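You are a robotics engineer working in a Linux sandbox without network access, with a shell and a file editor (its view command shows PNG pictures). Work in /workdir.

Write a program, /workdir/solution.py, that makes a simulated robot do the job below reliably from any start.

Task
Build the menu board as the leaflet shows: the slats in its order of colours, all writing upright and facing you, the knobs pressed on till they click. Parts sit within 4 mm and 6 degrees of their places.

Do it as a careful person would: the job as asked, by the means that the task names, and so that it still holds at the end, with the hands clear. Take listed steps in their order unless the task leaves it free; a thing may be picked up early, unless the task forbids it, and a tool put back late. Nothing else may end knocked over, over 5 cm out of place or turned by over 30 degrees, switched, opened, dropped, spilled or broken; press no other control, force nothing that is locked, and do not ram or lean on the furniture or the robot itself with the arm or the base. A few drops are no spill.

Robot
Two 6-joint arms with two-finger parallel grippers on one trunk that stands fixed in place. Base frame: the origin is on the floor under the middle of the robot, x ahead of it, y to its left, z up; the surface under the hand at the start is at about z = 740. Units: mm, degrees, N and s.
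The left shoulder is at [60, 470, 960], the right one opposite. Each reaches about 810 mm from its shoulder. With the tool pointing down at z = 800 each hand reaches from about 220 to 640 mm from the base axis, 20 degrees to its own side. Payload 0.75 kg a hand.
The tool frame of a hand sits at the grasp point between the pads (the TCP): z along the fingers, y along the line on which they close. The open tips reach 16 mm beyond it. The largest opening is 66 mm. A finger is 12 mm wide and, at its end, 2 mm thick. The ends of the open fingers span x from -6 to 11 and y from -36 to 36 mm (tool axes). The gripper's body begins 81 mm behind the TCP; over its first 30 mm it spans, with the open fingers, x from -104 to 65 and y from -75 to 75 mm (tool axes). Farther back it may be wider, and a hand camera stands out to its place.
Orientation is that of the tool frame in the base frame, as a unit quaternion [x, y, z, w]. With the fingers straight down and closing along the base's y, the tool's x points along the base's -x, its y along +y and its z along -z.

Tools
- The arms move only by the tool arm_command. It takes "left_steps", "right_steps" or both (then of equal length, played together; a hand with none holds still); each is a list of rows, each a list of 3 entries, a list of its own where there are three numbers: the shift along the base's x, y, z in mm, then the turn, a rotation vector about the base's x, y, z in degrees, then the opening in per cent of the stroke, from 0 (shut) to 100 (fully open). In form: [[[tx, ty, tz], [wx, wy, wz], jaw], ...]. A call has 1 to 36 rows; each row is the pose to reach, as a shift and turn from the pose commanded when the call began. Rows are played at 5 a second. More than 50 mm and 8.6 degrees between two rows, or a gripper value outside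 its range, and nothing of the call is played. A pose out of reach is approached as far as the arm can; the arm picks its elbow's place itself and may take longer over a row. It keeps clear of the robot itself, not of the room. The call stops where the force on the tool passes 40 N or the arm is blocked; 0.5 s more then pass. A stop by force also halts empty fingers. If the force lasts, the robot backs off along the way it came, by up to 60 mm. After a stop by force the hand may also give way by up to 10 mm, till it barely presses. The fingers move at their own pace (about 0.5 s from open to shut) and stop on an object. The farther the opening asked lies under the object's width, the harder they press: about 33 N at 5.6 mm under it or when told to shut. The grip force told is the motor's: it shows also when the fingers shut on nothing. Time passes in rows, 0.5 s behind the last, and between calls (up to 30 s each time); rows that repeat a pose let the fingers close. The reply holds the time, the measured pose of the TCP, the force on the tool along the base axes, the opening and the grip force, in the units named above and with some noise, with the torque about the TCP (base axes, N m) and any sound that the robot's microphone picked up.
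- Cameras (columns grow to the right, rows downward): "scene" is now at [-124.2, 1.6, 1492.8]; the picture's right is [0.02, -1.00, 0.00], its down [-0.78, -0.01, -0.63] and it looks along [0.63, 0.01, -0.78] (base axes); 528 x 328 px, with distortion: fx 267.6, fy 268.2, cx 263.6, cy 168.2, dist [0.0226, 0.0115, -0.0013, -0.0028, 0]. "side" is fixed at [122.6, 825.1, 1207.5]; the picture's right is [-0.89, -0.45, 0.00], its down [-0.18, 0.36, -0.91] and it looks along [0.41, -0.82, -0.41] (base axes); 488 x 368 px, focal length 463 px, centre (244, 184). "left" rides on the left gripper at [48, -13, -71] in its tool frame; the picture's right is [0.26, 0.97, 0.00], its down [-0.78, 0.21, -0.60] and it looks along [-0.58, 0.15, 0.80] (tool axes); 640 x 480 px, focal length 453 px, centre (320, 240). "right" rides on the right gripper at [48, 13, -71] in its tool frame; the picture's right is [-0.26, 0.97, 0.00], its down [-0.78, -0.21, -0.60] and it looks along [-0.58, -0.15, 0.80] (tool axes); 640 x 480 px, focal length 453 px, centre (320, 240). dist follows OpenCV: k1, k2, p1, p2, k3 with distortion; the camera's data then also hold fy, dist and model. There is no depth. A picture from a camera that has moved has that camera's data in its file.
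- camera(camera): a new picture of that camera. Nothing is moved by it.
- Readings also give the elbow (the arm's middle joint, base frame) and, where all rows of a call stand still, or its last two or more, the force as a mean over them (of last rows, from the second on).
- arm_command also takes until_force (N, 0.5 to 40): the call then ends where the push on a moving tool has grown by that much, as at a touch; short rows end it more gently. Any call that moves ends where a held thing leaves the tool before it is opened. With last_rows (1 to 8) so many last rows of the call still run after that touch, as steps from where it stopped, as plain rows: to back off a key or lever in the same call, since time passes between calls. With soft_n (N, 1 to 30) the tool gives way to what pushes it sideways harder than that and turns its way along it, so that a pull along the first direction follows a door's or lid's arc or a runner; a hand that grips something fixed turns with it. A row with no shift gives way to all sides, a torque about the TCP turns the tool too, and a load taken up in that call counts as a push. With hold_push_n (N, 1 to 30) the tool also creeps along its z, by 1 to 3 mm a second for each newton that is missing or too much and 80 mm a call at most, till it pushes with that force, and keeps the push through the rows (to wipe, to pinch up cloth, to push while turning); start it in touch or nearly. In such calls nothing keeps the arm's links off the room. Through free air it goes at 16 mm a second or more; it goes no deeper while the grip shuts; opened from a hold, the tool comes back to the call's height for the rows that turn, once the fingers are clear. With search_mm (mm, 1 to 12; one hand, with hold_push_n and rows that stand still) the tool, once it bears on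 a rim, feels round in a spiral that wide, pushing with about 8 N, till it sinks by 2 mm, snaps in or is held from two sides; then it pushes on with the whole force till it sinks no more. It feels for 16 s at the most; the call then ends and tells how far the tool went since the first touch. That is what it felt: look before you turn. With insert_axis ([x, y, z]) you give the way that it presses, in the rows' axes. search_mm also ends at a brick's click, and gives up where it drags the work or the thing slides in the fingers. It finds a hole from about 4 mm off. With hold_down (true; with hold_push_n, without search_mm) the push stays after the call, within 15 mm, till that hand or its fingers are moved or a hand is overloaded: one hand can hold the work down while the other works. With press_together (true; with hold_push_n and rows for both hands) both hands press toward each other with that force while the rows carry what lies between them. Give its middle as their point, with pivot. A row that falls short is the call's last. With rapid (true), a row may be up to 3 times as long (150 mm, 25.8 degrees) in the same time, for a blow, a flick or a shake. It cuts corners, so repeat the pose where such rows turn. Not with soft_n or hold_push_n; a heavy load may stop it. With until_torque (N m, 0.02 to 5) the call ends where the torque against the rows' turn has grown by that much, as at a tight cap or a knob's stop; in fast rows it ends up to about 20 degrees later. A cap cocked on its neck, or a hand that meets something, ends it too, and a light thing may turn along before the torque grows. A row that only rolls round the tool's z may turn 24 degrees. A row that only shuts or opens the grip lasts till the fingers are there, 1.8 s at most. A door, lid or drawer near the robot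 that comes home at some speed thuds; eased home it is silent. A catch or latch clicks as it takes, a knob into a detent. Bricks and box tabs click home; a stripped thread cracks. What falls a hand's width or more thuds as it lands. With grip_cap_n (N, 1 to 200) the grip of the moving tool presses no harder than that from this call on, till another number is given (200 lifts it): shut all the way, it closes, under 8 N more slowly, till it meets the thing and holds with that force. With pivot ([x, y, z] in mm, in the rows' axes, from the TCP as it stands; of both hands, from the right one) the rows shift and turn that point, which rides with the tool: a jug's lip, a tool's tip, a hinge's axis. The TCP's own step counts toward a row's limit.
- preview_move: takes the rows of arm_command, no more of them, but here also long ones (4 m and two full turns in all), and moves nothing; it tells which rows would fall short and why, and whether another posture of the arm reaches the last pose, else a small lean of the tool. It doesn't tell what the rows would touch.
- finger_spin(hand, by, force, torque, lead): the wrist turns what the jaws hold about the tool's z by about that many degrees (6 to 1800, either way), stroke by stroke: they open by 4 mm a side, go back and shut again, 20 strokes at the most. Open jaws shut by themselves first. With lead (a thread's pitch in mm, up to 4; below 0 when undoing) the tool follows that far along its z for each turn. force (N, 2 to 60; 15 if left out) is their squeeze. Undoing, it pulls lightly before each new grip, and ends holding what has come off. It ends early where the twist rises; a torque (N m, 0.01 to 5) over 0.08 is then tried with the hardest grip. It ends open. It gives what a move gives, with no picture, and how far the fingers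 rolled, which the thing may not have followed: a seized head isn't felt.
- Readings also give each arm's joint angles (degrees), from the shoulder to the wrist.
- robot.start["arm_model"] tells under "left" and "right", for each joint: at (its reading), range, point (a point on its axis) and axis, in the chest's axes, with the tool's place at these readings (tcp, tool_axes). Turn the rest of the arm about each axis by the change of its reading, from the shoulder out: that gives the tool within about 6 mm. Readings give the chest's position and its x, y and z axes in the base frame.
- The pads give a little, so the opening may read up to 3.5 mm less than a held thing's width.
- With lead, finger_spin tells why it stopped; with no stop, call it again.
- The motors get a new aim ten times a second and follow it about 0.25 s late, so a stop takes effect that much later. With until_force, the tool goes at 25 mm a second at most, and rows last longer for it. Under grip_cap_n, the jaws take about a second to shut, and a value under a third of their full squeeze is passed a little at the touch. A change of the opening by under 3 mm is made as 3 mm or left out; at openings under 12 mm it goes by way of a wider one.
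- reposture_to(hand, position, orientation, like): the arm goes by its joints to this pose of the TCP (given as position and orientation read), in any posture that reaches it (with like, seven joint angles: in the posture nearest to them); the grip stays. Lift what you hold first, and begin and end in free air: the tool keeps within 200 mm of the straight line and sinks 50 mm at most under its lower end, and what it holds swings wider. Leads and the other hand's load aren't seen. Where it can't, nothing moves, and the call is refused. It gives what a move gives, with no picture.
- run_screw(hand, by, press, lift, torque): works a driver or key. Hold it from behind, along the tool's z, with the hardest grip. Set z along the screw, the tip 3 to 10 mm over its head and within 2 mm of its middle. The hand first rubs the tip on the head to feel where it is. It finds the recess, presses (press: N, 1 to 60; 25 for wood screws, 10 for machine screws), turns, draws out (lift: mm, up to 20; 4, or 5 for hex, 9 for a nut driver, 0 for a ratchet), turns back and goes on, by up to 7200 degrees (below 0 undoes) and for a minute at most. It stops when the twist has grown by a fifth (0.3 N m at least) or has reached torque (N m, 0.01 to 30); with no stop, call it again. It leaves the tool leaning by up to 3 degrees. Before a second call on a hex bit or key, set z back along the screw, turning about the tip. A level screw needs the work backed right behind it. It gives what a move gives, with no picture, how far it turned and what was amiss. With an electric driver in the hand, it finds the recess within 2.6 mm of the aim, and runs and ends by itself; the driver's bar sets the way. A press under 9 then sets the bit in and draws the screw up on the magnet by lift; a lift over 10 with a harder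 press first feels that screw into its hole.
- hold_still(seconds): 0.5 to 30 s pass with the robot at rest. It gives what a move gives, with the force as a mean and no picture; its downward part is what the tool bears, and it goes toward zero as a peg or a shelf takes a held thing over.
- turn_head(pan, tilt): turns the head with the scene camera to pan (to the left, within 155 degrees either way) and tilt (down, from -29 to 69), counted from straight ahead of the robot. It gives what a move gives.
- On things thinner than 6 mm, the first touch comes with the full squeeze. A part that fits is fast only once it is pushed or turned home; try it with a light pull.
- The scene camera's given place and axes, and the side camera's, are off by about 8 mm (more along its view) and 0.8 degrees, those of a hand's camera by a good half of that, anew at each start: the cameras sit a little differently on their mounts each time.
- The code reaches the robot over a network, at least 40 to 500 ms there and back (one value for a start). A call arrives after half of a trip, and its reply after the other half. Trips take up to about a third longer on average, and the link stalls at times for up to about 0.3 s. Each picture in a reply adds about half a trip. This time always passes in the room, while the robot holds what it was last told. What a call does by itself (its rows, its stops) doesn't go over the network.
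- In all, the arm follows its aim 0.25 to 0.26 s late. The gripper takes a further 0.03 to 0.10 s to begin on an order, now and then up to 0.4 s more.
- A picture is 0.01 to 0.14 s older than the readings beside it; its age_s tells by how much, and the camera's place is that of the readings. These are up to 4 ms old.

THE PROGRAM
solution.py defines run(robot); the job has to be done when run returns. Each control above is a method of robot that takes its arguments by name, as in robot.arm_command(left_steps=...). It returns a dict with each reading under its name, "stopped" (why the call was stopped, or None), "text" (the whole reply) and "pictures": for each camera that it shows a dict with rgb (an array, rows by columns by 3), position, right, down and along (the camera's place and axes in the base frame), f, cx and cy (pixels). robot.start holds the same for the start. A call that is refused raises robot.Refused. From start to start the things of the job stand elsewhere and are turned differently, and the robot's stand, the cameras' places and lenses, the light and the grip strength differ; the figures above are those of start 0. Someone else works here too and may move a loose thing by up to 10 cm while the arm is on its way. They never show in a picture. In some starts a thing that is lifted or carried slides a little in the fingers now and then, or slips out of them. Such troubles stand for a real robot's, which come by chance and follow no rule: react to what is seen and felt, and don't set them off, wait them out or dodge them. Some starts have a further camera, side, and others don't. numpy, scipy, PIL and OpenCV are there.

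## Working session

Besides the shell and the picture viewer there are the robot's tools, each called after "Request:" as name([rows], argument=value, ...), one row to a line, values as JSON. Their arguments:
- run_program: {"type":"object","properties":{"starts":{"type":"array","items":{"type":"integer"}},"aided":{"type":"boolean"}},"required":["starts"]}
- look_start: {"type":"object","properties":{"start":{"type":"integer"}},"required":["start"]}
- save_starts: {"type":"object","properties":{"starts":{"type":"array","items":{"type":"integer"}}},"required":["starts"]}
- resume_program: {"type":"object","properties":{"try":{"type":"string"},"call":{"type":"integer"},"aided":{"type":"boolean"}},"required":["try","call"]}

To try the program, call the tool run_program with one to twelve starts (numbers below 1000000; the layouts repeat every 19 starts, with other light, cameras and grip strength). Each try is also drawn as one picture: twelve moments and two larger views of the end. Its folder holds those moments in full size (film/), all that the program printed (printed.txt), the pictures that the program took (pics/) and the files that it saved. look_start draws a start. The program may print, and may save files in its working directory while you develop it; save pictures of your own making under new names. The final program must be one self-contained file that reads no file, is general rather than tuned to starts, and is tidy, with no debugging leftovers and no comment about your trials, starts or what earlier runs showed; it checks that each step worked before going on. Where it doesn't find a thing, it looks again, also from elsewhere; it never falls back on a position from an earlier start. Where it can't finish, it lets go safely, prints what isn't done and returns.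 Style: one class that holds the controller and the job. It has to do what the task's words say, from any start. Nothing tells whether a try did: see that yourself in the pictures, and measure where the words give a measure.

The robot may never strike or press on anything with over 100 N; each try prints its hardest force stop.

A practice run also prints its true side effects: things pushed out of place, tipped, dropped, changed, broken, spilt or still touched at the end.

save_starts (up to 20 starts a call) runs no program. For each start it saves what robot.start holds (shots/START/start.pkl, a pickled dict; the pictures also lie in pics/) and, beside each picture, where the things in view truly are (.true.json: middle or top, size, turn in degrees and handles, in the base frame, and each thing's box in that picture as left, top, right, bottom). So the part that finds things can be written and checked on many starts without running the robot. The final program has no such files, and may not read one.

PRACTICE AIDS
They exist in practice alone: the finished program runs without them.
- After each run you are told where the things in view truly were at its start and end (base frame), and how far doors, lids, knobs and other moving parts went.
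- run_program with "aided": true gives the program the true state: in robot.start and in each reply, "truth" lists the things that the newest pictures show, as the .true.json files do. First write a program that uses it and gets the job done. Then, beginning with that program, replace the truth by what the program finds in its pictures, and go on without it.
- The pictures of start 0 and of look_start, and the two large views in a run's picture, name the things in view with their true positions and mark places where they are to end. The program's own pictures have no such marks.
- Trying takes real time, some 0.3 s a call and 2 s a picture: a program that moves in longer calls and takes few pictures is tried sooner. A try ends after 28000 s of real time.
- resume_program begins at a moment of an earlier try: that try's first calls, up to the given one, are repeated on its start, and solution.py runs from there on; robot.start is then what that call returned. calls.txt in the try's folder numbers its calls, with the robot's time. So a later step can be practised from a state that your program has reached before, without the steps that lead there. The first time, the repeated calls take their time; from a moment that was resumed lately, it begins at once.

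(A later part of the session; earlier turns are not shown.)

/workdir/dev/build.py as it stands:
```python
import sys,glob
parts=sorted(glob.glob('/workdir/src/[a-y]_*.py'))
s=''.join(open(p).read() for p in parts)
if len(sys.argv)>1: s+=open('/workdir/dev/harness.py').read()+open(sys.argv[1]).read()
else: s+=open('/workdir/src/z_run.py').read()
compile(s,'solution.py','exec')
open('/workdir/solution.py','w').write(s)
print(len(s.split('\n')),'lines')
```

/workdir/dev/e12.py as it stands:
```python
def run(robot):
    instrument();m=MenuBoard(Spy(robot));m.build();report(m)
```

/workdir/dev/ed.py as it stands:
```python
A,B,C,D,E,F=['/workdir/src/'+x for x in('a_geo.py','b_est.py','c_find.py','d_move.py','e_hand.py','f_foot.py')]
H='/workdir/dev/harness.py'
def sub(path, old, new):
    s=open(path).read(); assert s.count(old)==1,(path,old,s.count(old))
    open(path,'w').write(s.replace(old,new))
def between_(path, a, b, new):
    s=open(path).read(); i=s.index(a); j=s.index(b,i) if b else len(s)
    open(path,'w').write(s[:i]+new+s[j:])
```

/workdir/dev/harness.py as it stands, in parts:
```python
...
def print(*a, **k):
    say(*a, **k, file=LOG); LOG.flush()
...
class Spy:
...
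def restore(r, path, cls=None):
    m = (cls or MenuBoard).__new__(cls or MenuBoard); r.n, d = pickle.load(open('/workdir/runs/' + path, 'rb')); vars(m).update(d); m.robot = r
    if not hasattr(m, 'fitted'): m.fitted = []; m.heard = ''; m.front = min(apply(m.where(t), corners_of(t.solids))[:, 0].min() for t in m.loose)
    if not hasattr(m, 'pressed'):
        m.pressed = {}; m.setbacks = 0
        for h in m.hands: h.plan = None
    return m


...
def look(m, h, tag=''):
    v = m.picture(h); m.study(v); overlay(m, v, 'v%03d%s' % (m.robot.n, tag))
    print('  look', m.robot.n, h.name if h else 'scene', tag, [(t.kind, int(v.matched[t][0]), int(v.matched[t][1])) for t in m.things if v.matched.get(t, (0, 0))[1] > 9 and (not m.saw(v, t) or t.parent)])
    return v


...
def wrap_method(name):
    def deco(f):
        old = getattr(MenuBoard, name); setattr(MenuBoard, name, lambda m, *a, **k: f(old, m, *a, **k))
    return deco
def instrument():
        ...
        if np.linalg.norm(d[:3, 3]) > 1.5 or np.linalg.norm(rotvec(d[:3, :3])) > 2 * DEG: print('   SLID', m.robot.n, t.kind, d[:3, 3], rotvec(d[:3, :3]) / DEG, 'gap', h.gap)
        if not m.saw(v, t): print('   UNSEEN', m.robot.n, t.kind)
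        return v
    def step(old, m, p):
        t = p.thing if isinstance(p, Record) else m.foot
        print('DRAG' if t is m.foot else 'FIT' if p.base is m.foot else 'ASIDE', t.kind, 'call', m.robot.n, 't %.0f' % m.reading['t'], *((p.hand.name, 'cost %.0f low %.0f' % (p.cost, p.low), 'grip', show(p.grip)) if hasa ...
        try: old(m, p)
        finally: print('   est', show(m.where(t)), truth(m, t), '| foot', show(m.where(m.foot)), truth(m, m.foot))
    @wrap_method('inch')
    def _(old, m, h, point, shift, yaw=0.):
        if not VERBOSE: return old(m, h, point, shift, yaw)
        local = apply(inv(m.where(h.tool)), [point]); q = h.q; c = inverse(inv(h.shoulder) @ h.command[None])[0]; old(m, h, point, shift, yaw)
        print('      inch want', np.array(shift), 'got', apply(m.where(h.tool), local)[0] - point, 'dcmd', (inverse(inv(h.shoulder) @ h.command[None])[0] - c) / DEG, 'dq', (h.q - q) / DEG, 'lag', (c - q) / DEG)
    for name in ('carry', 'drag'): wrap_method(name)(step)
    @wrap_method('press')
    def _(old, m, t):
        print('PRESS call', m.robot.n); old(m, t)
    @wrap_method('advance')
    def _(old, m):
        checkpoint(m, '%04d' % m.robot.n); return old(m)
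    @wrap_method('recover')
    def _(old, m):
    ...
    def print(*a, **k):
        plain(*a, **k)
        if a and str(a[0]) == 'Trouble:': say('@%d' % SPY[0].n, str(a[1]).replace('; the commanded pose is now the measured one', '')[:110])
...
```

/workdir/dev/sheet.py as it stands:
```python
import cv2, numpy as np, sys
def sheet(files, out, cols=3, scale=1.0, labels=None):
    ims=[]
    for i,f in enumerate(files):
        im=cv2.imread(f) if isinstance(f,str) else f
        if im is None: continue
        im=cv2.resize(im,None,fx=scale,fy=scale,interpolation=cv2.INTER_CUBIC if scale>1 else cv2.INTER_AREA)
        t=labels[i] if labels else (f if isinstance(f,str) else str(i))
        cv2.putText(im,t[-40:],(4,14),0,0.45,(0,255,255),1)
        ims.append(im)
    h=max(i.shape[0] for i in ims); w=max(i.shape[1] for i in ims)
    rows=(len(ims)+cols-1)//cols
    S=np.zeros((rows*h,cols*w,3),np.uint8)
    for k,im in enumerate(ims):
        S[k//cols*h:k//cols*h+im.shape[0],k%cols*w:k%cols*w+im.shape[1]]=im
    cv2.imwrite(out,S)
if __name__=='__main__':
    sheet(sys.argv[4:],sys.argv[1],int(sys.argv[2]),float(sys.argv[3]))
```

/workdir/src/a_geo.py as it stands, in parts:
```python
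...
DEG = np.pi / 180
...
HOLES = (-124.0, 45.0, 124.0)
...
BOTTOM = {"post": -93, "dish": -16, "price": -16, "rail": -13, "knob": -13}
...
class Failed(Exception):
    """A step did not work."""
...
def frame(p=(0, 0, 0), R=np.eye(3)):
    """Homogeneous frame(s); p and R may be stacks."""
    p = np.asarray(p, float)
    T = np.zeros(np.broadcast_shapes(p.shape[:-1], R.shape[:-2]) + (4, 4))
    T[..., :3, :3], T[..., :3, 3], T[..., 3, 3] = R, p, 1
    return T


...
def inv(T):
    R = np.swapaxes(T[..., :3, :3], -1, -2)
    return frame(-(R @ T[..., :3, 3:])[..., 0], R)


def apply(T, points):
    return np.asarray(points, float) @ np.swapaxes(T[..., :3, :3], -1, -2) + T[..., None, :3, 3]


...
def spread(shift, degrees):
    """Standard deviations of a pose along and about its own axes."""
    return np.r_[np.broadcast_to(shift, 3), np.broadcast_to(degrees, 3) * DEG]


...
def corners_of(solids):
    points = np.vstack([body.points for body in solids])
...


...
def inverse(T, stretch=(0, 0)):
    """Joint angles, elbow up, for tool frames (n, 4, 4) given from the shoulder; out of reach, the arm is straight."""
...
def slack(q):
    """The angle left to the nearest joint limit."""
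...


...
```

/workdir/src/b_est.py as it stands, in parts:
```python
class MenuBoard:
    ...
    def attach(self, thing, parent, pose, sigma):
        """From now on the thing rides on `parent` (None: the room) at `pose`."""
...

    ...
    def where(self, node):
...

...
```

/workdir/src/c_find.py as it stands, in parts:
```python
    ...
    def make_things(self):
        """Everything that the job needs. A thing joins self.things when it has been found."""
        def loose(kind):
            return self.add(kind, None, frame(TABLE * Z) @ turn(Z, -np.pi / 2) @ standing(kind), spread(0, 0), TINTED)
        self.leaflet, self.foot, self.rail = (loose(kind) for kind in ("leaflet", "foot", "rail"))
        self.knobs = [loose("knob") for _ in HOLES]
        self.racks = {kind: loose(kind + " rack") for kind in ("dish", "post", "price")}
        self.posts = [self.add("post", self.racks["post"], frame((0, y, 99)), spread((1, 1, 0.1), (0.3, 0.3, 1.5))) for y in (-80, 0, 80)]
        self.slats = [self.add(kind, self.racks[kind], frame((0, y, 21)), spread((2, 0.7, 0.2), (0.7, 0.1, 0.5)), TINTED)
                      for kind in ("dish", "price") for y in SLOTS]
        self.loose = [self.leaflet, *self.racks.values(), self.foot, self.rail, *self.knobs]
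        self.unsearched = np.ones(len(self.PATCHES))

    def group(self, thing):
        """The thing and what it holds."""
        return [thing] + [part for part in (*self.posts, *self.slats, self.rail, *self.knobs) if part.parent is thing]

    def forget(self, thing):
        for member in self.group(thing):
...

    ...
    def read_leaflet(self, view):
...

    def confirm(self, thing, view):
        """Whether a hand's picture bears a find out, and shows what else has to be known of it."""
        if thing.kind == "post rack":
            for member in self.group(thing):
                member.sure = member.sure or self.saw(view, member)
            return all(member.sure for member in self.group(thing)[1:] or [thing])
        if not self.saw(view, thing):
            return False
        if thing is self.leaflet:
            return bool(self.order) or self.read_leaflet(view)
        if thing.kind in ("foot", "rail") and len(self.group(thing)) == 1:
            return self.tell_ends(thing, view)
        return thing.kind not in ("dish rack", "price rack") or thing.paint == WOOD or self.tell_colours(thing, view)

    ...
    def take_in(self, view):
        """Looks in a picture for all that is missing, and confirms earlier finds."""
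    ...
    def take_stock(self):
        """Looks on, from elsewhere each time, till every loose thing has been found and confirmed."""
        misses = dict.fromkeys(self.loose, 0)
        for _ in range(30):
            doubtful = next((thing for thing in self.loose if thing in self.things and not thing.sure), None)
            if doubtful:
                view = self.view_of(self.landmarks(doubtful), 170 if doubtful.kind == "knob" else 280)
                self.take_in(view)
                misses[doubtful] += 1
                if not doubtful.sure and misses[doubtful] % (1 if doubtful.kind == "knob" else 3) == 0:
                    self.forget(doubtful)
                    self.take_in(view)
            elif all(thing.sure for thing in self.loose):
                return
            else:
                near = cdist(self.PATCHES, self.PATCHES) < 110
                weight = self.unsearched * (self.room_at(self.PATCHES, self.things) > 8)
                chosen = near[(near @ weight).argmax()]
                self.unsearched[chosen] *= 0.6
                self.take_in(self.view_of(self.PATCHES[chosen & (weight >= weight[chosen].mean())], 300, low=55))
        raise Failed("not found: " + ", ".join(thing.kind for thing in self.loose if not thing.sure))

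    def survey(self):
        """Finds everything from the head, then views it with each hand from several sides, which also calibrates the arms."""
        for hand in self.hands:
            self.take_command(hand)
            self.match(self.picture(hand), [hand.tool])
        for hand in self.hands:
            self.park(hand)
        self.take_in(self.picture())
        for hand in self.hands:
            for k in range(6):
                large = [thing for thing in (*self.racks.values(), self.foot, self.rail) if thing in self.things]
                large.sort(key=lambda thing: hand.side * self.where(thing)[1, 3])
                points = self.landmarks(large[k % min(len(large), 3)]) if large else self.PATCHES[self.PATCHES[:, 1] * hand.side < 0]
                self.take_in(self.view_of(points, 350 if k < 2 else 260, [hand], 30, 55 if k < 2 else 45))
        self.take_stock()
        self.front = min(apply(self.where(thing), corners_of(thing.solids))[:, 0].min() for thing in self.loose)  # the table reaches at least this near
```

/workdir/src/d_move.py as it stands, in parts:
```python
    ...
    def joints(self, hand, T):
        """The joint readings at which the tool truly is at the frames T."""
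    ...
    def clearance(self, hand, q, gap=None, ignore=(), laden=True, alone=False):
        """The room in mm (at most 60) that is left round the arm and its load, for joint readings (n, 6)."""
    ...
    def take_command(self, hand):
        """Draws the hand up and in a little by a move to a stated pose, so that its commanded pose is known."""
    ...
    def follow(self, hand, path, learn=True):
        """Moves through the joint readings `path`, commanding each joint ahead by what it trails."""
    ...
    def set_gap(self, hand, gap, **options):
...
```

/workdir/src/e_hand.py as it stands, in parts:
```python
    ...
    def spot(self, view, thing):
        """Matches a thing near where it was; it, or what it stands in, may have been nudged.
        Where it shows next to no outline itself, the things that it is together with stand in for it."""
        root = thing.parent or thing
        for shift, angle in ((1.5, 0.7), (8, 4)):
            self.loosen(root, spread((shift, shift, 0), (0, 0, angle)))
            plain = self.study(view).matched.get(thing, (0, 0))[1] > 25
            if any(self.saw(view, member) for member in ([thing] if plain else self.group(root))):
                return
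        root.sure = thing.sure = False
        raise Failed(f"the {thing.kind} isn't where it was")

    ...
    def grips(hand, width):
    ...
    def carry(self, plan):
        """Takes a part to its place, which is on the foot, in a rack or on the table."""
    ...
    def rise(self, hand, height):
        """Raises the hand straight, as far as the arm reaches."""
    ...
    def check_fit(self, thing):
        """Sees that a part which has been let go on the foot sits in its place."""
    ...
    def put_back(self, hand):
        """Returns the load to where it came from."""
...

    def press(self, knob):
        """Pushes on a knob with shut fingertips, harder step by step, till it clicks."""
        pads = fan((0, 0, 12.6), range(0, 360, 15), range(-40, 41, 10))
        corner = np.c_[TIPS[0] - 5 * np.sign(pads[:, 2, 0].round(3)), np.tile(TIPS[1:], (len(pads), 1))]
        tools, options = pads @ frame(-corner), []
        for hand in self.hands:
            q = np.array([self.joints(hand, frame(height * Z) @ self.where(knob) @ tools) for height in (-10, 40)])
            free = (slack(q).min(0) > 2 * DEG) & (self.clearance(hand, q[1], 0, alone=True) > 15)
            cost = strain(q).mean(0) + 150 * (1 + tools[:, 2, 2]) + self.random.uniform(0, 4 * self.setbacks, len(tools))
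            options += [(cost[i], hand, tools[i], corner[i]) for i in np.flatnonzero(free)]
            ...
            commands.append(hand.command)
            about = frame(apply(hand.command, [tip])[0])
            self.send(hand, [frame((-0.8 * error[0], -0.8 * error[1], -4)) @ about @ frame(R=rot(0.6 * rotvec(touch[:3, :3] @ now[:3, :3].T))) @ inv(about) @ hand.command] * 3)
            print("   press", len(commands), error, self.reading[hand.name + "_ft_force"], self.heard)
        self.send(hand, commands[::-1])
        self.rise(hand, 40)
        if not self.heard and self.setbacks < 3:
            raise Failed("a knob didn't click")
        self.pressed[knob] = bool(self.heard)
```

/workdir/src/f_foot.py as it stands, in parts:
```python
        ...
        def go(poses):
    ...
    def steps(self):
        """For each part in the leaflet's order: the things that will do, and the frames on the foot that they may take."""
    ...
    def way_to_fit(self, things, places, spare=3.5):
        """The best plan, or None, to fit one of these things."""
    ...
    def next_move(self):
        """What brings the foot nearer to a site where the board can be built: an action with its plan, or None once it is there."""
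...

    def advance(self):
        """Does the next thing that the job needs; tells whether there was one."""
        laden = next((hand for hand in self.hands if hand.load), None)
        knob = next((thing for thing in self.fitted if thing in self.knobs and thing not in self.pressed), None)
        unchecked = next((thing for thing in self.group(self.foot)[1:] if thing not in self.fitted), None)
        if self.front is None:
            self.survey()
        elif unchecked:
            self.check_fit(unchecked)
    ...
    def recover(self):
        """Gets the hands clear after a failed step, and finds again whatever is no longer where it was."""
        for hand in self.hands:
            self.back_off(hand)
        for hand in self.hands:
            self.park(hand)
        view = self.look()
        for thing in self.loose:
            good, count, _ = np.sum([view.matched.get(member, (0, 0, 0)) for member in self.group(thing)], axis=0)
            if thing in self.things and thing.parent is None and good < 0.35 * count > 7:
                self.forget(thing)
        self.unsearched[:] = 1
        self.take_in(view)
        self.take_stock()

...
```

```bash
cd /workdir && python3 - <<'E'
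exec(open('/workdir/dev/ed.py').read())
sub(C,'''        self.loose = [self.leaflet, *self.racks.values(), self.foot, self.rail, *self.knobs]
        self.unsearched = np.ones(len(self.PATCHES))
''','''        self.unsearched = np.ones(len(self.PATCHES))

    def wanted(self):
        """The things on the table that the rest of the job needs."""
        racks = [rack for rack in self.racks.values() if len(self.group(rack)) > 1]
        return [self.leaflet] * (not self.order) + [thing for thing in (*racks, self.foot, self.rail, *self.knobs) if thing.parent is None]
''')
s=open(C).read()
s=s.replace('''for thing in self.loose)  # the table''','''for thing in self.things)  # the table''').replace('self.loose:','self.wanted():').replace('self.loose ','self.wanted() ').replace('self.loose,','self.wanted(),').replace('self.loose)','self.wanted())')
s=s.replace('''        misses = dict.fromkeys(self.wanted(), 0)''','''        misses = collections.Counter()''')
s=s.replace('''return bool(self.order) or self.read_leaflet(view)''','''return self.read_leaflet(view)''').replace('''self.group(thing)[1:] or [thing])''','''self.group(thing)[1:])''')
s=s.replace('''    def survey(self):''','''    def review(self):
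        """Checks from the head that things are still where they were, and finds those that aren't."""
        view = self.look()
        for thing in self.wanted():
            good, count, _ = np.sum([view.matched.get(member, (0, 0, 0)) for member in self.group(thing)], axis=0)
            if thing in self.things and count > (5 if thing in self.knobs else 20) and good < 0.3 * count:
                print("   GONE", thing.kind, good, count)
                self.forget(thing)
        self.unsearched[:] = 1
        self.take_in(view)
        self.take_stock()

    def survey(self):''')
open(C,'w').write(s)
assert 'self.loose ' not in s
sub(E,'''    def press(self, knob):''','''    def set_down(self, hand):
        """Lowers the load onto whatever is under it, and lets go."""
        path = self.joints(hand, frame(np.outer(np.arange(0, -400, -4), Z)) @ self.where(hand.tool))
        path = path[np.minimum.accumulate(np.minimum(self.clearance(hand, path), slack(path))) > 0]
        if len(path):
            self.follow(hand, path[(len(path) - 1) % 4::4])
        self.set_gap(hand, hand.gap + 10)
        self.attach(hand.load, None, self.where(hand.load), spread(0, 0))
        hand.load = None
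        self.rise(hand, 60)

    def press(self, knob):''')
between_(F,'    def advance',None,'''    def begin_next(self):
        """Moves the foot, or what is in its way, till it faces the robot; after that, fits the next part."""
        self.review()
        move = None if self.fitted else self.next_move()
        if not move:
            things, places = self.steps()[len(self.fitted)]
            move = self.carry, self.way_to_fit(things, places, 1)
            if not move[1]:
                raise Failed(f"no way to fit the {things[0].kind}")
        move[0](move[1])

    def advance(self):
        """Does the next thing that the job needs."""
        laden = next((hand for hand in self.hands if hand.load), None)
        unchecked = next((thing for thing in self.group(self.foot)[1:] if thing not in self.fitted), None)
        knob = next((thing for thing in self.fitted if thing in self.knobs and thing not in self.pressed), None)
        if self.front is None:
            self.survey()
        elif laden and self.setbacks % 3 == 0:
            return self.put_back(laden)
        elif laden:
            self.carry(laden.plan)
        elif unchecked:
            self.check_fit(unchecked)
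        elif knob:
            self.pressed[knob] = bool(self.heard) or self.press(knob)
        else:
            self.begin_next()
        self.setbacks = 0

    def back_off(self, hand):
        """Gets a hand up and away after a failed step; a part that it has lost is looked for where it came from."""
        thing = hand.load
        if thing and not self.grips(hand, hand.plan.width):
            hand.load = None
            self.attach(thing, *hand.plan.home, spread((3, 3, 0.1), (0.3, 0.3, 2)))
            thing.sure = (thing.parent or thing).sure = False
        if not hand.load and hand.jaw == 0 and hand.gap > 3:
            self.set_gap(hand, hand.gap + 8)
        if self.clearance(hand, hand.q[None], alone=True)[0] < 25:
            self.rise(hand, 40)
        self.take_command(hand)

    def recover(self):
        """Gets the hands clear after a failed step, and looks at everything anew."""
        for step in (self.back_off, self.park):
            for hand in self.hands:
                step(hand)
        self.review()

    def attempt(self, step, *arguments):
        """Runs a step, and tells whether it worked."""
        try:
            step(*arguments)
        except (Failed, self.robot.Refused) as trouble:
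            print("Trouble:", trouble)
            self.setbacks += 1
            return False
        return True

    def build(self):
        """Works through the job, leaves the hands empty and clear, and says how far it got."""
        worked = True
        for _ in range(110):
            if len(self.pressed) < len(HOLES) and self.setbacks < 8:
                worked = (worked or self.attempt(self.recover)) and self.attempt(self.advance)
        for hand in self.hands:
            if hand.load and not self.attempt(self.put_back, hand) and hand.load:
                self.attempt(self.set_down, hand)
            if not self.attempt(self.park, hand) and self.attempt(self.back_off, hand):
                self.attempt(self.park, hand)
        missing = collections.Counter(part.kind for part in (*self.posts, *self.slats, self.rail, *self.knobs) if part not in self.fitted)
        undone = [f"{count} x {kind} not fitted" for kind, count in missing.items()] + ["a knob has not clicked"] * list(self.pressed.values()).count(False)
        print("Not done: " + "; ".join(undone) if undone else "The menu board is built.")
''')
sub(E,'''        self.pressed[knob] = bool(self.heard)
''','''        return bool(self.heard)
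''')
sub(E,'''harder step by step, till it clicks."""''','''harder step by step, and tells whether it clicked."""''')
sub(H,"print('PRESS call', m.robot.n); old(m, t)","print('PRESS call', m.robot.n); return old(m, t)")
between_(H,"    @wrap_method('inch')","    for name in ('carry', 'drag')","""    @wrap_method('inch')
    def _(old, m, h, point, shift, yaw=0.):
        local = apply(inv(m.where(h.tool)), [point]); q = h.q; c = inverse(inv(h.shoulder) @ h.command[None])[0]; old(m, h, point, shift, yaw)
        p = h.plan; rim = (m.where(p.base) @ p.place @ frame(BOTTOM[p.thing.kind] * Z))[:3, 3] + p.entry * Z
        print('      inch', h.name, p.thing.kind, 'at', point - rim, 'want', np.array(shift), 'got', apply(m.where(h.tool), local)[0] - point, 'dcmd', (inverse(inv(h.shoulder) @ h.command[None])[0] - c) / DEG, 'dq', (h.q - q) / DEG, 'lag', (c - q) / DEG, 'f', m.reading[h.name + '_ft_force'])
""")
sub(H,"m.front = min(apply(m.where(t), corners_of(t.solids))[:, 0].min() for t in m.loose)","m.front = min(apply(m.where(t), corners_of(t.solids))[:, 0].min() for t in m.things)")
E
grep -n "self.loose\b" src/*.py; python3 dev/build.py dev/e12.py
```

```text
1777 lines
```

Request:
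run_program(starts=[34,37,38,39,40,41,42,43], aided=true)

```text
start 34: the program ran to its end; ended at 1356 s after 895 calls; force stops 0; side effects: none; picture: runs/032_start34/film.png
truly, at the start (base frame, mm): menu board foot middle [379.0, -63.0, 755.0], turned -7.0 degrees; grooved post middle [360.0, -480.0, 839.0], turned -87.0 degrees; grooved post middle [440.0, -477.0, 839.0], turned -87.0 degrees; grooved post middle [520.0, -473.0, 839.0], turned -87.0 degrees; dish slat middle [469.0, 167.0, 761.0], turned -91.0 degrees; dish slat middle [349.0, 169.0, 761.0], turned -91.0 degrees; dish slat middle [529.0, 165.0, 761.0], turned -91.0 degrees; dish slat middle [409.0, 168.0, 761.0], turned -91.0 degrees; price slat middle [437.0, -347.0, 761.0], turned -82.0 degrees; price slat middle [556.0, -329.0, 761.0], turned -82.0 degrees; price slat middle [378.0, -356.0, 761.0], turned -82.0 degrees; price slat middle [496.0, -338.0, 761.0], turned -82.0 degrees; top rail middle [613.0, -117.0, 753.0], turned 100.0 degrees; post knob middle [452.0, -257.0, 753.0], turned -145.0 degrees; post knob middle [325.0, -261.0, 753.0], turned 51.0 degrees; post knob middle [261.0, -477.0, 753.0], turned 155.0 degrees
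truly, at the end (base frame, mm): menu board foot middle [409.0, -90.0, 755.0], turned -89.0 degrees; grooved post middle [407.0, 34.0, 843.0], turned -89.0 degrees; grooved post middle [410.0, -135.0, 843.0], turned -89.0 degrees; grooved post middle [411.0, -214.0, 843.0], turned -89.0 degrees; dish slat middle [408.0, -51.0, 786.0], turned -89.0 degrees; dish slat middle [408.0, -50.0, 818.0], turned -89.0 degrees; dish slat middle [408.0, -51.0, 849.0], turned -89.0 degrees; dish slat middle [408.0, -51.0, 881.0], turned -89.0 degrees; price slat middle [411.0, -174.0, 786.0], turned -89.0 degrees; price slat middle [410.0, -174.0, 818.0], turned -89.0 degrees; price slat middle [411.0, -175.0, 849.0], turned -89.0 degrees; price slat middle [410.0, -175.0, 881.0], turned -89.0 degrees; top rail middle [410.0, -90.0, 912.0], turned -89.0 degrees; post knob middle [407.0, 34.0, 938.0], turned 172.0 degrees; post knob middle [410.0, -135.0, 938.0], turned 57.0 degrees; post knob middle [411.0, -214.0, 938.0], turned 158.0 degrees
@153 the right arm was stopped: stopped in row 5 (right hand): the held thing left the tool
@174 the right arm was stopped: stopped in row 5 (right hand): the held thing left the tool
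@219 the foot isn't where it was
END fitted 15 pressed [True, True, True] calls 894

start 37: the program ran to its end; ended at 1288 s after 813 calls; force stops 0; side effects: none; picture: runs/032_start37/film.png
truly, at the start (base frame, mm): menu board foot middle [531.0, -10.0, 755.0], turned 77.0 degrees; grooved post middle [385.0, -373.0, 839.0], turned -112.0 degrees; grooved post middle [459.0, -403.0, 839.0], turned -112.0 degrees; grooved post middle [533.0, -433.0, 839.0], turned -112.0 degrees; dish slat middle [466.0, 308.0, 761.0], turned -67.0 degrees; dish slat middle [356.0, 260.0, 761.0], turned -67.0 degrees; dish slat middle [521.0, 332.0, 761.0], turned -67.0 degrees; dish slat middle [411.0, 284.0, 761.0], turned -67.0 degrees; price slat middle [363.0, -264.0, 761.0], turned -83.0 degrees; price slat middle [482.0, -250.0, 761.0], turned -83.0 degrees; price slat middle [303.0, -271.0, 761.0], turned -83.0 degrees; price slat middle [422.0, -257.0, 761.0], turned -83.0 degrees; top rail middle [323.0, -33.0, 753.0], turned -73.0 degrees; post knob middle [253.0, -501.0, 753.0], turned -166.0 degrees; post knob middle [313.0, -350.0, 753.0], turned 72.0 degrees; post knob middle [421.0, -138.0, 753.0], turned -33.0 degrees
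truly, at the end (base frame, mm): menu board foot middle [397.0, 20.0, 755.0], turned -90.0 degrees; grooved post middle [398.0, 144.0, 843.0], turned 90.0 degrees; grooved post middle [397.0, -25.0, 843.0], turned -90.0 degrees; grooved post middle [397.0, -104.0, 843.0], turned -90.0 degrees; dish slat middle [398.0, 60.0, 786.0], turned -90.0 degrees; dish slat middle [398.0, 60.0, 818.0], turned -90.0 degrees; dish slat middle [398.0, 59.0, 849.0], turned -90.0 degrees; dish slat middle [397.0, 59.0, 881.0], turned -90.0 degrees; price slat middle [397.0, -64.0, 786.0], turned -91.0 degrees; price slat middle [397.0, -65.0, 818.0], turned -91.0 degrees; price slat middle [397.0, -65.0, 849.0], turned -91.0 degrees; price slat middle [397.0, -64.0, 881.0], turned -90.0 degrees; top rail middle [398.0, 19.0, 912.0], turned -90.0 degrees; post knob middle [397.0, -104.0, 938.0], turned -27.0 degrees; post knob middle [398.0, 144.0, 938.0], turned -147.0 degrees; post knob middle [397.0, -25.0, 938.0], turned 24.0 degrees
@81 the rail isn't where it was
END fitted 15 pressed [True, True, True] calls 812

start 38: the program ran to its end; ended at 1228 s after 797 calls; force stops 0; side effects: none; picture: runs/032_start38/film.png
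truly, at the start (base frame, mm): menu board foot middle [556.0, -10.0, 755.0], turned -134.0 degrees; grooved post middle [346.0, -315.0, 839.0], turned -98.0 degrees; grooved post middle [425.0, -326.0, 839.0], turned -98.0 degrees; grooved post middle [505.0, -337.0, 839.0], turned -98.0 degrees; dish slat middle [458.0, 287.0, 761.0], turned -101.0 degrees; dish slat middle [340.0, 311.0, 761.0], turned -101.0 degrees; dish slat middle [517.0, 276.0, 761.0], turned -101.0 degrees; dish slat middle [399.0, 299.0, 761.0], turned -101.0 degrees; price slat middle [474.0, -229.0, 761.0], turned -95.0 degrees; price slat middle [593.0, -240.0, 761.0], turned -95.0 degrees; price slat middle [414.0, -224.0, 761.0], turned -95.0 degrees; price slat middle [534.0, -234.0, 761.0], turned -95.0 degrees; top rail middle [372.0, 30.0, 753.0], turned 95.0 degrees; post knob middle [658.0, -353.0, 753.0], turned -168.0 degrees; post knob middle [308.0, -64.0, 753.0], turned 155.0 degrees; post knob middle [309.0, -170.0, 753.0], turned -25.0 degrees
truly, at the end (base frame, mm): menu board foot middle [368.0, 4.0, 755.0], turned -90.0 degrees; grooved post middle [368.0, -41.0, 843.0], turned -90.0 degrees; grooved post middle [368.0, 129.0, 843.0], turned -90.0 degrees; grooved post middle [368.0, -120.0, 843.0], turned -91.0 degrees; dish slat middle [368.0, 45.0, 786.0], turned -90.0 degrees; dish slat middle [368.0, 44.0, 818.0], turned -90.0 degrees; dish slat middle [368.0, 44.0, 849.0], turned -90.0 degrees; dish slat middle [368.0, 43.0, 881.0], turned -90.0 degrees; price slat middle [367.0, -79.0, 786.0], turned -90.0 degrees; price slat middle [368.0, -80.0, 818.0], turned -90.0 degrees; price slat middle [368.0, -80.0, 849.0], turned -90.0 degrees; price slat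 middle [368.0, -80.0, 881.0], turned -90.0 degrees; top rail middle [368.0, 5.0, 912.0], turned -90.0 degrees; post knob middle [368.0, -120.0, 938.0], turned -168.0 degrees; post knob middle [368.0, 129.0, 938.0], turned -153.0 degrees; post knob middle [368.0, -41.0, 938.0], turned -18.0 degrees
END fitted 15 pressed [True, True, True] calls 796

start 39: the program ran to its end; ended at 1002 s after 717 calls; force stops 0; side effects: none; picture: runs/032_start39/film.png
truly, at the start (base frame, mm): menu board foot middle [489.0, -10.0, 755.0], turned -96.0 degrees; grooved post middle [469.0, -324.0, 839.0], turned -97.0 degrees; grooved post middle [549.0, -334.0, 839.0], turned -97.0 degrees; grooved post middle [628.0, -344.0, 839.0], turned -97.0 degrees; dish slat middle [447.0, 352.0, 761.0], turned -93.0 degrees; dish slat middle [327.0, 357.0, 761.0], turned -93.0 degrees; dish slat middle [506.0, 349.0, 761.0], turned -93.0 degrees; dish slat middle [387.0, 355.0, 761.0], turned -93.0 degrees; price slat middle [410.0, -232.0, 761.0], turned -83.0 degrees; price slat middle [529.0, -217.0, 761.0], turned -83.0 degrees; price slat middle [350.0, -240.0, 761.0], turned -83.0 degrees; price slat middle [469.0, -225.0, 761.0], turned -83.0 degrees; top rail middle [249.0, 256.0, 753.0], turned -83.0 degrees; post knob middle [381.0, -38.0, 753.0], turned -160.0 degrees; post knob middle [393.0, 113.0, 753.0], turned 53.0 degrees; post knob middle [305.0, -406.0, 753.0], turned -129.0 degrees
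truly, at the end (base frame, mm): menu board foot middle [466.0, -8.0, 755.0], turned -90.0 degrees; grooved post middle [466.0, 116.0, 843.0], turned -89.0 degrees; grooved post middle [467.0, -53.0, 843.0], turned -90.0 degrees; grooved post middle [467.0, -132.0, 843.0], turned -90.0 degrees; dish slat middle [466.0, 32.0, 786.0], turned -90.0 degrees; dish slat middle [466.0, 32.0, 818.0], turned -90.0 degrees; dish slat middle [466.0, 32.0, 849.0], turned -90.0 degrees; dish slat middle [467.0, 32.0, 881.0], turned -90.0 degrees; price slat middle [466.0, -93.0, 786.0], turned -90.0 degrees; price slat middle [467.0, -93.0, 818.0], turned -90.0 degrees; price slat middle [467.0, -92.0, 849.0], turned -90.0 degrees; price slat middle [466.0, -92.0, 881.0], turned -90.0 degrees; top rail middle [467.0, -8.0, 912.0], turned -90.0 degrees; post knob middle [466.0, 116.0, 938.0], turned -159.0 degrees; post knob middle [467.0, -132.0, 938.0], turned 61.0 degrees; post knob middle [467.0, -53.0, 938.0], turned 10.0 degrees
END fitted 15 pressed [True, True, True] calls 716

start 40: the program ran to its end; ended at 1278 s after 786 calls; force stops 0; side effects: none; picture: runs/032_start40/film.png
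truly, at the start (base frame, mm): menu board foot middle [567.0, -58.0, 755.0], turned 65.0 degrees; grooved post middle [452.0, -409.0, 839.0], turned -95.0 degrees; grooved post middle [531.0, -415.0, 839.0], turned -95.0 degrees; grooved post middle [611.0, -422.0, 839.0], turned -95.0 degrees; dish slat middle [489.0, 313.0, 761.0], turned -75.0 degrees; dish slat middle [374.0, 282.0, 761.0], turned -75.0 degrees; dish slat middle [547.0, 329.0, 761.0], turned -75.0 degrees; dish slat middle [432.0, 297.0, 761.0], turned -75.0 degrees; price slat middle [554.0, -287.0, 761.0], turned -103.0 degrees; price slat middle [672.0, -313.0, 761.0], turned -103.0 degrees; price slat middle [496.0, -274.0, 761.0], turned -103.0 degrees; price slat middle [613.0, -300.0, 761.0], turned -103.0 degrees; top rail middle [285.0, 106.0, 753.0], turned 92.0 degrees; post knob middle [370.0, -65.0, 753.0], turned 42.0 degrees; post knob middle [383.0, -145.0, 753.0], turned -6.0 degrees; post knob middle [433.0, -101.0, 753.0], turned -163.0 degrees
truly, at the end (base frame, mm): menu board foot middle [384.0, -18.0, 755.0], turned -90.0 degrees; grooved post middle [385.0, 106.0, 843.0], turned 91.0 degrees; grooved post middle [384.0, -63.0, 843.0], turned -90.0 degrees; grooved post middle [384.0, -142.0, 843.0], turned -90.0 degrees; dish slat middle [384.0, 22.0, 786.0], turned -90.0 degrees; dish slat middle [385.0, 21.0, 818.0], turned -90.0 degrees; dish slat middle [385.0, 21.0, 849.0], turned -90.0 degrees; dish slat middle [385.0, 21.0, 881.0], turned -90.0 degrees; price slat middle [384.0, -102.0, 786.0], turned -91.0 degrees; price slat middle [384.0, -102.0, 818.0], turned -91.0 degrees; price slat middle [384.0, -102.0, 849.0], turned -90.0 degrees; price slat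 middle [384.0, -102.0, 881.0], turned -90.0 degrees; top rail middle [385.0, -18.0, 912.0], turned -90.0 degrees; post knob middle [384.0, -143.0, 938.0], turned 45.0 degrees; post knob middle [384.0, -63.0, 938.0], turned -1.0 degrees; post knob middle [385.0, 106.0, 938.0], turned -157.0 degrees
END fitted 15 pressed [True, True, True] calls 785

start 41: the program ran to its end; ended at 1206 s after 709 calls; force stops 0; side effects: none; picture: runs/032_start41/film.png
truly, at the start (base frame, mm): menu board foot middle [531.0, 21.0, 755.0], turned -67.0 degrees; grooved post middle [293.0, -332.0, 839.0], turned -89.0 degrees; grooved post middle [373.0, -330.0, 839.0], turned -89.0 degrees; grooved post middle [453.0, -328.0, 839.0], turned -89.0 degrees; dish slat middle [435.0, 326.0, 761.0], turned -53.0 degrees; dish slat middle [339.0, 254.0, 761.0], turned -53.0 degrees; dish slat middle [482.0, 362.0, 761.0], turned -53.0 degrees; dish slat middle [387.0, 290.0, 761.0], turned -53.0 degrees; price slat middle [357.0, -187.0, 761.0], turned -91.0 degrees; price slat middle [477.0, -189.0, 761.0], turned -91.0 degrees; price slat middle [297.0, -186.0, 761.0], turned -91.0 degrees; price slat middle [417.0, -188.0, 761.0], turned -91.0 degrees; top rail middle [353.0, 3.0, 753.0], turned 82.0 degrees; post knob middle [478.0, -438.0, 753.0], turned -141.0 degrees; post knob middle [599.0, -211.0, 753.0], turned -12.0 degrees; post knob middle [353.0, -424.0, 753.0], turned 130.0 degrees
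truly, at the end (base frame, mm): menu board foot middle [419.0, 22.0, 755.0], turned -90.0 degrees; grooved post middle [419.0, 146.0, 843.0], turned 91.0 degrees; grooved post middle [419.0, -23.0, 843.0], turned 90.0 degrees; grooved post middle [419.0, -102.0, 843.0], turned -91.0 degrees; dish slat middle [420.0, 60.0, 786.0], turned -90.0 degrees; dish slat middle [419.0, 62.0, 818.0], turned -90.0 degrees; dish slat middle [420.0, 60.0, 849.0], turned -90.0 degrees; dish slat middle [420.0, 60.0, 881.0], turned -90.0 degrees; price slat middle [420.0, -63.0, 786.0], turned -90.0 degrees; price slat middle [419.0, -62.0, 818.0], turned -90.0 degrees; price slat middle [419.0, -62.0, 849.0], turned -90.0 degrees; price slat middle [420.0, -62.0, 881.0], turned -90.0 degrees; top rail middle [420.0, 21.0, 912.0], turned -90.0 degrees; post knob middle [478.0, -438.0, 753.0], turned -141.0 degrees; post knob middle [599.0, -211.0, 753.0], turned -12.0 degrees; post knob middle [353.0, -424.0, 753.0], turned 130.0 degrees
@557 the rail isn't where it was
@616 the knob isn't where it was
@628 the knob isn't where it was
@642 the knob isn't where it was
@654 the knob isn't where it was
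@667 the knob isn't where it was
@680 the knob isn't where it was
@694 the knob isn't where it was
@707 the knob isn't where it was
END fitted 12 pressed [] calls 708

start 42: the program ran to its end; ended at 1462 s after 751 calls; force stops 0; side effects: none; picture: runs/032_start42/film.png
truly, at the start (base frame, mm): menu board foot middle [530.0, 4.0, 755.0], turned 131.0 degrees; grooved post middle [380.0, -363.0, 839.0], turned -89.0 degrees; grooved post middle [460.0, -361.0, 839.0], turned -89.0 degrees; grooved post middle [540.0, -359.0, 839.0], turned -89.0 degrees; dish slat middle [529.0, 301.0, 761.0], turned -72.0 degrees; dish slat middle [414.0, 265.0, 761.0], turned -72.0 degrees; dish slat middle [586.0, 319.0, 761.0], turned -72.0 degrees; dish slat middle [471.0, 283.0, 761.0], turned -72.0 degrees; price slat middle [508.0, -208.0, 761.0], turned -101.0 degrees; price slat middle [626.0, -232.0, 761.0], turned -101.0 degrees; price slat middle [449.0, -196.0, 761.0], turned -101.0 degrees; price slat middle [567.0, -220.0, 761.0], turned -101.0 degrees; top rail middle [360.0, -36.0, 753.0], turned -88.0 degrees; post knob middle [311.0, -5.0, 753.0], turned 109.0 degrees; post knob middle [326.0, -233.0, 753.0], turned 139.0 degrees; post knob middle [302.0, -379.0, 753.0], turned -46.0 degrees
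truly, at the end (base frame, mm): menu board foot middle [373.0, 4.0, 755.0], turned -89.0 degrees; grooved post middle [371.0, 128.0, 843.0], turned -90.0 degrees; grooved post middle [373.0, -41.0, 843.0], turned -90.0 degrees; grooved post middle [374.0, -120.0, 843.0], turned -89.0 degrees; dish slat middle [372.0, 44.0, 786.0], turned -89.0 degrees; dish slat middle [372.0, 43.0, 818.0], turned -89.0 degrees; dish slat middle [372.0, 43.0, 849.0], turned -89.0 degrees; dish slat middle [372.0, 43.0, 881.0], turned -89.0 degrees; price slat middle [373.0, -79.0, 786.0], turned -90.0 degrees; price slat middle [374.0, -80.0, 818.0], turned -89.0 degrees; price slat middle [374.0, -79.0, 849.0], turned -90.0 degrees; price slat middle [373.0, -79.0, 881.0], turned -89.0 degrees; top rail middle [373.0, 4.0, 912.0], turned -89.0 degrees; post knob middle [398.0, -271.0, 753.0], turned -156.0 degrees; post knob middle [326.0, -233.0, 753.0], turned 139.0 degrees; post knob middle [302.0, -379.0, 753.0], turned -46.0 degrees
@661 the knob isn't where it was
@673 the knob isn't where it was
@686 the knob isn't where it was
@699 the knob isn't where it was
@712 the knob isn't where it was
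@724 the knob isn't where it was
@737 the knob isn't where it was
@749 the knob isn't where it was
END fitted 12 pressed [] calls 750

start 43: the program ran to its end; ended at 1351 s after 737 calls; force stops 0; side effects: none; picture: runs/032_start43/film.png
truly, at the start (base frame, mm): menu board foot middle [464.0, 28.0, 755.0], turned 65.0 degrees; grooved post middle [416.0, -303.0, 839.0], turned -95.0 degrees; grooved post middle [495.0, -310.0, 839.0], turned -95.0 degrees; grooved post middle [575.0, -317.0, 839.0], turned -95.0 degrees; dish slat middle [405.0, 341.0, 761.0], turned -97.0 degrees; dish slat middle [286.0, 355.0, 761.0], turned -97.0 degrees; dish slat middle [465.0, 334.0, 761.0], turned -97.0 degrees; dish slat middle [346.0, 348.0, 761.0], turned -97.0 degrees; price slat middle [347.0, -215.0, 761.0], turned -90.0 degrees; price slat middle [467.0, -215.0, 761.0], turned -90.0 degrees; price slat middle [287.0, -215.0, 761.0], turned -90.0 degrees; price slat middle [407.0, -215.0, 761.0], turned -90.0 degrees; top rail middle [308.0, -25.0, 753.0], turned -97.0 degrees; post knob middle [217.0, -47.0, 753.0], turned -7.0 degrees; post knob middle [230.0, -334.0, 753.0], turned -104.0 degrees; post knob middle [241.0, -155.0, 753.0], turned 72.0 degrees
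truly, at the end (base frame, mm): menu board foot middle [371.0, 6.0, 755.0], turned -89.0 degrees; grooved post middle [370.0, 130.0, 843.0], turned -90.0 degrees; grooved post middle [371.0, -39.0, 843.0], turned -89.0 degrees; grooved post middle [372.0, -118.0, 843.0], turned -90.0 degrees; dish slat middle [371.0, 45.0, 786.0], turned -89.0 degrees; dish slat middle [370.0, 45.0, 818.0], turned -90.0 degrees; dish slat middle [370.0, 45.0, 849.0], turned -89.0 degrees; dish slat middle [371.0, 46.0, 881.0], turned -89.0 degrees; price slat middle [371.0, -78.0, 786.0], turned -90.0 degrees; price slat middle [372.0, -78.0, 818.0], turned -89.0 degrees; price slat middle [371.0, -78.0, 849.0], turned -90.0 degrees; price slat middle [372.0, -78.0, 881.0], turned -90.0 degrees; top rail middle [372.0, 6.0, 912.0], turned -89.0 degrees; post knob middle [370.0, 130.0, 938.0], turned 9.0 degrees; post knob middle [372.0, -118.0, 938.0], turned 36.0 degrees; post knob middle [371.0, -39.0, 938.0], turned 168.0 degrees
END fitted 15 pressed [True, True, True] calls 736
```

```bash
cd /workdir; grep -v -E "inch|  look" runs/032_start34/log.txt | sed -n '/^FIT post/,$p' | head -32 | cut -c1-170; grep -h -B4 "Trouble" runs/032_start41/log.txt runs/032_start37/log.txt | grep -v inch | cut -c1-170 | sed -n '1,12p;50,60p'; grep -h GONE runs/032*/log.txt; python3 dev/sheet.py /tmp/a.png 3 0.8 runs/032_start41/v0616.jpg runs/032_start41/v0642.jpg runs/032_start42/v0661.jpg runs/032_start42/v0686.jpg runs/032_start41/v0557.jpg runs/032_start37/v0081.jpg
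```

```text
FIT post call 283 t 574 right cost 3 low 0 grip [ 6.2  0.  40.4] yaw 180.0 tilt 160.0
   feel 312 False steps 8 [0. 0.] [-2.17  1.42  0.43] [4.1, 3.6, 8.0]
   feel 328 True steps 9 [0.28 0.78] [-0.42  0.27 -5.5 ] [1.9, 3.8, 0.8]
   est [403.2  33.3 843.1] yaw -89.1 tilt 0.0 true [407.  33. 857.] yaw -89 tilt 0 | foot [405.1 -90.7 755.1] yaw -89.1 tilt 0.0 true [409. -90. 755.] yaw -89 tilt 0
FIT post call 336 t 642 right cost 0 low 0 grip [ 3.  0. 42.] yaw 180.0 tilt 180.0
   feel 364 True steps 8 [0. 0.] [-0.48 -0.19 -5.36] [0.8, 0.8, 0.7]
   est [ 405.1 -135.8  843.1] yaw -89.3 tilt 0.0 true [ 409. -137.  857.] yaw -89 tilt 1 | foot [404.5 -90.8 755.1] yaw -89.3 tilt 0.0 true [409. -90. 755.] yaw -89 tilt 
FIT post call 372 t 682 right cost 0 low 0 grip [ 3.  0. 42.] yaw 180.0 tilt 180.0
   feel 399 False steps 7 [0. 0.] [-0.6   2.08  0.21] [1.0, 0.1, 11.5]
   feel 413 True steps 7 [0.28 0.78] [-0.18  0.27 -5.51] [2.9, 2.0, -0.9]
   est [ 406.  -214.9  843.4] yaw -89.3 tilt 0.1 true [ 410. -215.  857.] yaw -89 tilt 1 | foot [404.4 -91.  755.3] yaw -89.3 tilt 0.1 true [409. -90. 755.] yaw -89 tilt 
FIT dish call 421 t 730 left cost 41 low 72 grip [-6.9  0.  18.3] yaw -0.0 tilt 155.0
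   feel 448 True steps 5 [0. 0.] [-0.19  0.56 -4.57] [2.8, -3.3, 0.8]
   est [403.9 -51.5 786.3] yaw -89.3 tilt 0.1 true [409. -51. 910.] yaw -89 tilt 0 | foot [404.4 -91.  755.3] yaw -89.3 tilt 0.1 true [409. -90. 755.] yaw -89 tilt 0
FIT price call 456 t 775 right cost 36 low 72 grip [ 3.   0.  20.5] yaw 180.0 tilt 180.0
   feel 484 True steps 6 [0. 0.] [-1.39  0.14 -3.82] [1.3, 1.1, 0.6]
   est [ 405.5 -175.5  786.4] yaw -89.3 tilt 0.1 true [ 410. -174.  911.] yaw -89 tilt 1 | foot [404.4 -91.  755.4] yaw -89.3 tilt 0.1 true [409. -90. 755.] yaw -89 tilt 
FIT dish call 492 t 824 left cost 23 low 33 grip [-6.9  0.  18.3] yaw -0.0 tilt 155.0
   feel 520 True steps 6 [0. 0.] [-1.21 -0.37 -5.13] [-2.7, 2.7, -2.0]
   est [404.1 -51.5 818.3] yaw -89.3 tilt 0.1 true [408. -51. 786.] yaw -89 tilt 0 | foot [404.5 -91.  755.4] yaw -89.3 tilt 0.1 true [409. -90. 755.] yaw -89 tilt 0
FIT price call 528 t 870 right cost 17 low 33 grip [ 2.1  0.  20.7] yaw 180.0 tilt 175.0
   feel 557 True steps 7 [0. 0.] [-0.23  0.18 -3.62] [1.7, 2.1, 1.3]
   est [ 405.5 -175.5  818.5] yaw -89.3 tilt 0.1 true [ 411. -174.  786.] yaw -89 tilt 0 | foot [404.4 -91.1 755.4] yaw -89.3 tilt 0.1 true [409. -90. 755.] yaw -89 tilt 
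FIT dish call 565 t 918 left cost 8 low 5 grip [-6.9  0.  18.3] yaw -0.0 tilt 155.0
   feel 592 True steps 5 [0. 0.] [-0.62 -1.16 -5.66] [0.6, -0.8, -1.2]
   est [404.1 -51.4 850.4] yaw -89.4 tilt 0.1 true [408. -50. 818.] yaw -89 tilt 0 | foot [404.4 -91.1 755.4] yaw -89.4 tilt 0.1 true [409. -90. 755.] yaw -89 tilt 0
FIT price call 600 t 963 right cost 3 low 5 grip [ 2.1  0.  20.7] yaw 180.0 tilt 175.0
   feel 629 True steps 7 [0. 0.] [ 0.07 -0.19 -4.31] [1.2, 0.9, 1.2]
   est [ 405.5 -175.4  850.6] yaw -89.4 tilt 0.1 true [ 410. -175.  818.] yaw -89 tilt 0 | foot [404.4 -91.1 755.4] yaw -89.4 tilt 0.1 true [409. -90. 755.] yaw -89 tilt 
FIT dish call 637 t 1010 left cost 6 low 0 grip [-6.9  0.  18.3] yaw -0.0 tilt 155.0
   feel 664 True steps 5 [0. 0.] [ 0.33 -0.7  -4.37] [2.3, -3.1, 0.3]
   est [404.2 -51.4 882.4] yaw -89.4 tilt 0.1 true [408. -51. 911.] yaw -89 tilt 0 | foot [404.5 -91.1 755.5] yaw -89.4 tilt 0.1 true [409. -90. 755.] yaw -89 tilt 0
FIT rail call 552 t 904 left cost 5 low 0 grip [ 1.2  0.  12.4] yaw 180.0 tilt 170.0
    look 557 left !rail:6/207
    look 557 left !rail:117/210
   est [453.3 476.7 753. ] yaw -0.2 tilt 0.0 true [394. 501. 753.] yaw 0 tilt 0 | foot [420.9  15.6 755.5] yaw -90.2 tilt 0.1 true [419.  22. 755.] yaw -90 tilt 0
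Trouble: the rail isn't where it was
--
   est [421.1  15.7 912.4] yaw -90.2 tilt 0.1 true [419.  21. 944.] yaw -90 tilt 1 | foot [420.9  15.6 755.4] yaw -90.2 tilt 0.1 true [419.  22. 755.] yaw -90 tilt 0
    look 611 scene !dish:5/34 !dish:0/17 !dish:7/34 !dish:8/19 !price:0/15 !price:0/15
FIT knob call 611 t 1001 right cost 18 low 0 grip [ 5.7 -0.  11.7] yaw -0.0 tilt 130.0
   est [ 600.2 -218.8  753. ] yaw -94.5 tilt 0.0 true [ 599. -211.  753.] yaw -12 tilt 0 | foot [420.9  15.6 755.5] yaw -90.2 tilt 0.1 true [419.  22. 755.] yaw -90 tilt 
Trouble: the knob isn't where it was
--
    look 707 right !price rack:7/24
    look 707 right !price rack:7/24
   est [ 478.  -448.2  752.9] yaw -95.3 tilt 0.0 true [ 478. -438.  753.] yaw -141 tilt 0 | foot [421.   15.7 755.8] yaw -90.2 tilt 0.1 true [419.  22. 755.] yaw -90 tilt
Trouble: the knob isn't where it was
--
ASIDE rail call 76 t 191 left cost 0 low 0 grip [ 3.  0. 12.] yaw 180.0 tilt 180.0
    look 81 left !rail:0/224
    look 81 left !rail:0/224
   est [322.4 -34.5 753.2] yaw -72.6 tilt 0.0 true [390.  33. 753.] yaw -75 tilt 0 | foot [531.3 -11.1 755.1] yaw 76.9 tilt 0.0 true [531. -10. 755.] yaw 77 tilt 0
Trouble: the rail isn't where it was
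   GONE post rack 19.0 84.0
   GONE foot 15.0 91.0
   GONE rail 0.0 79.0
   GONE knob 0.0 8.0
```

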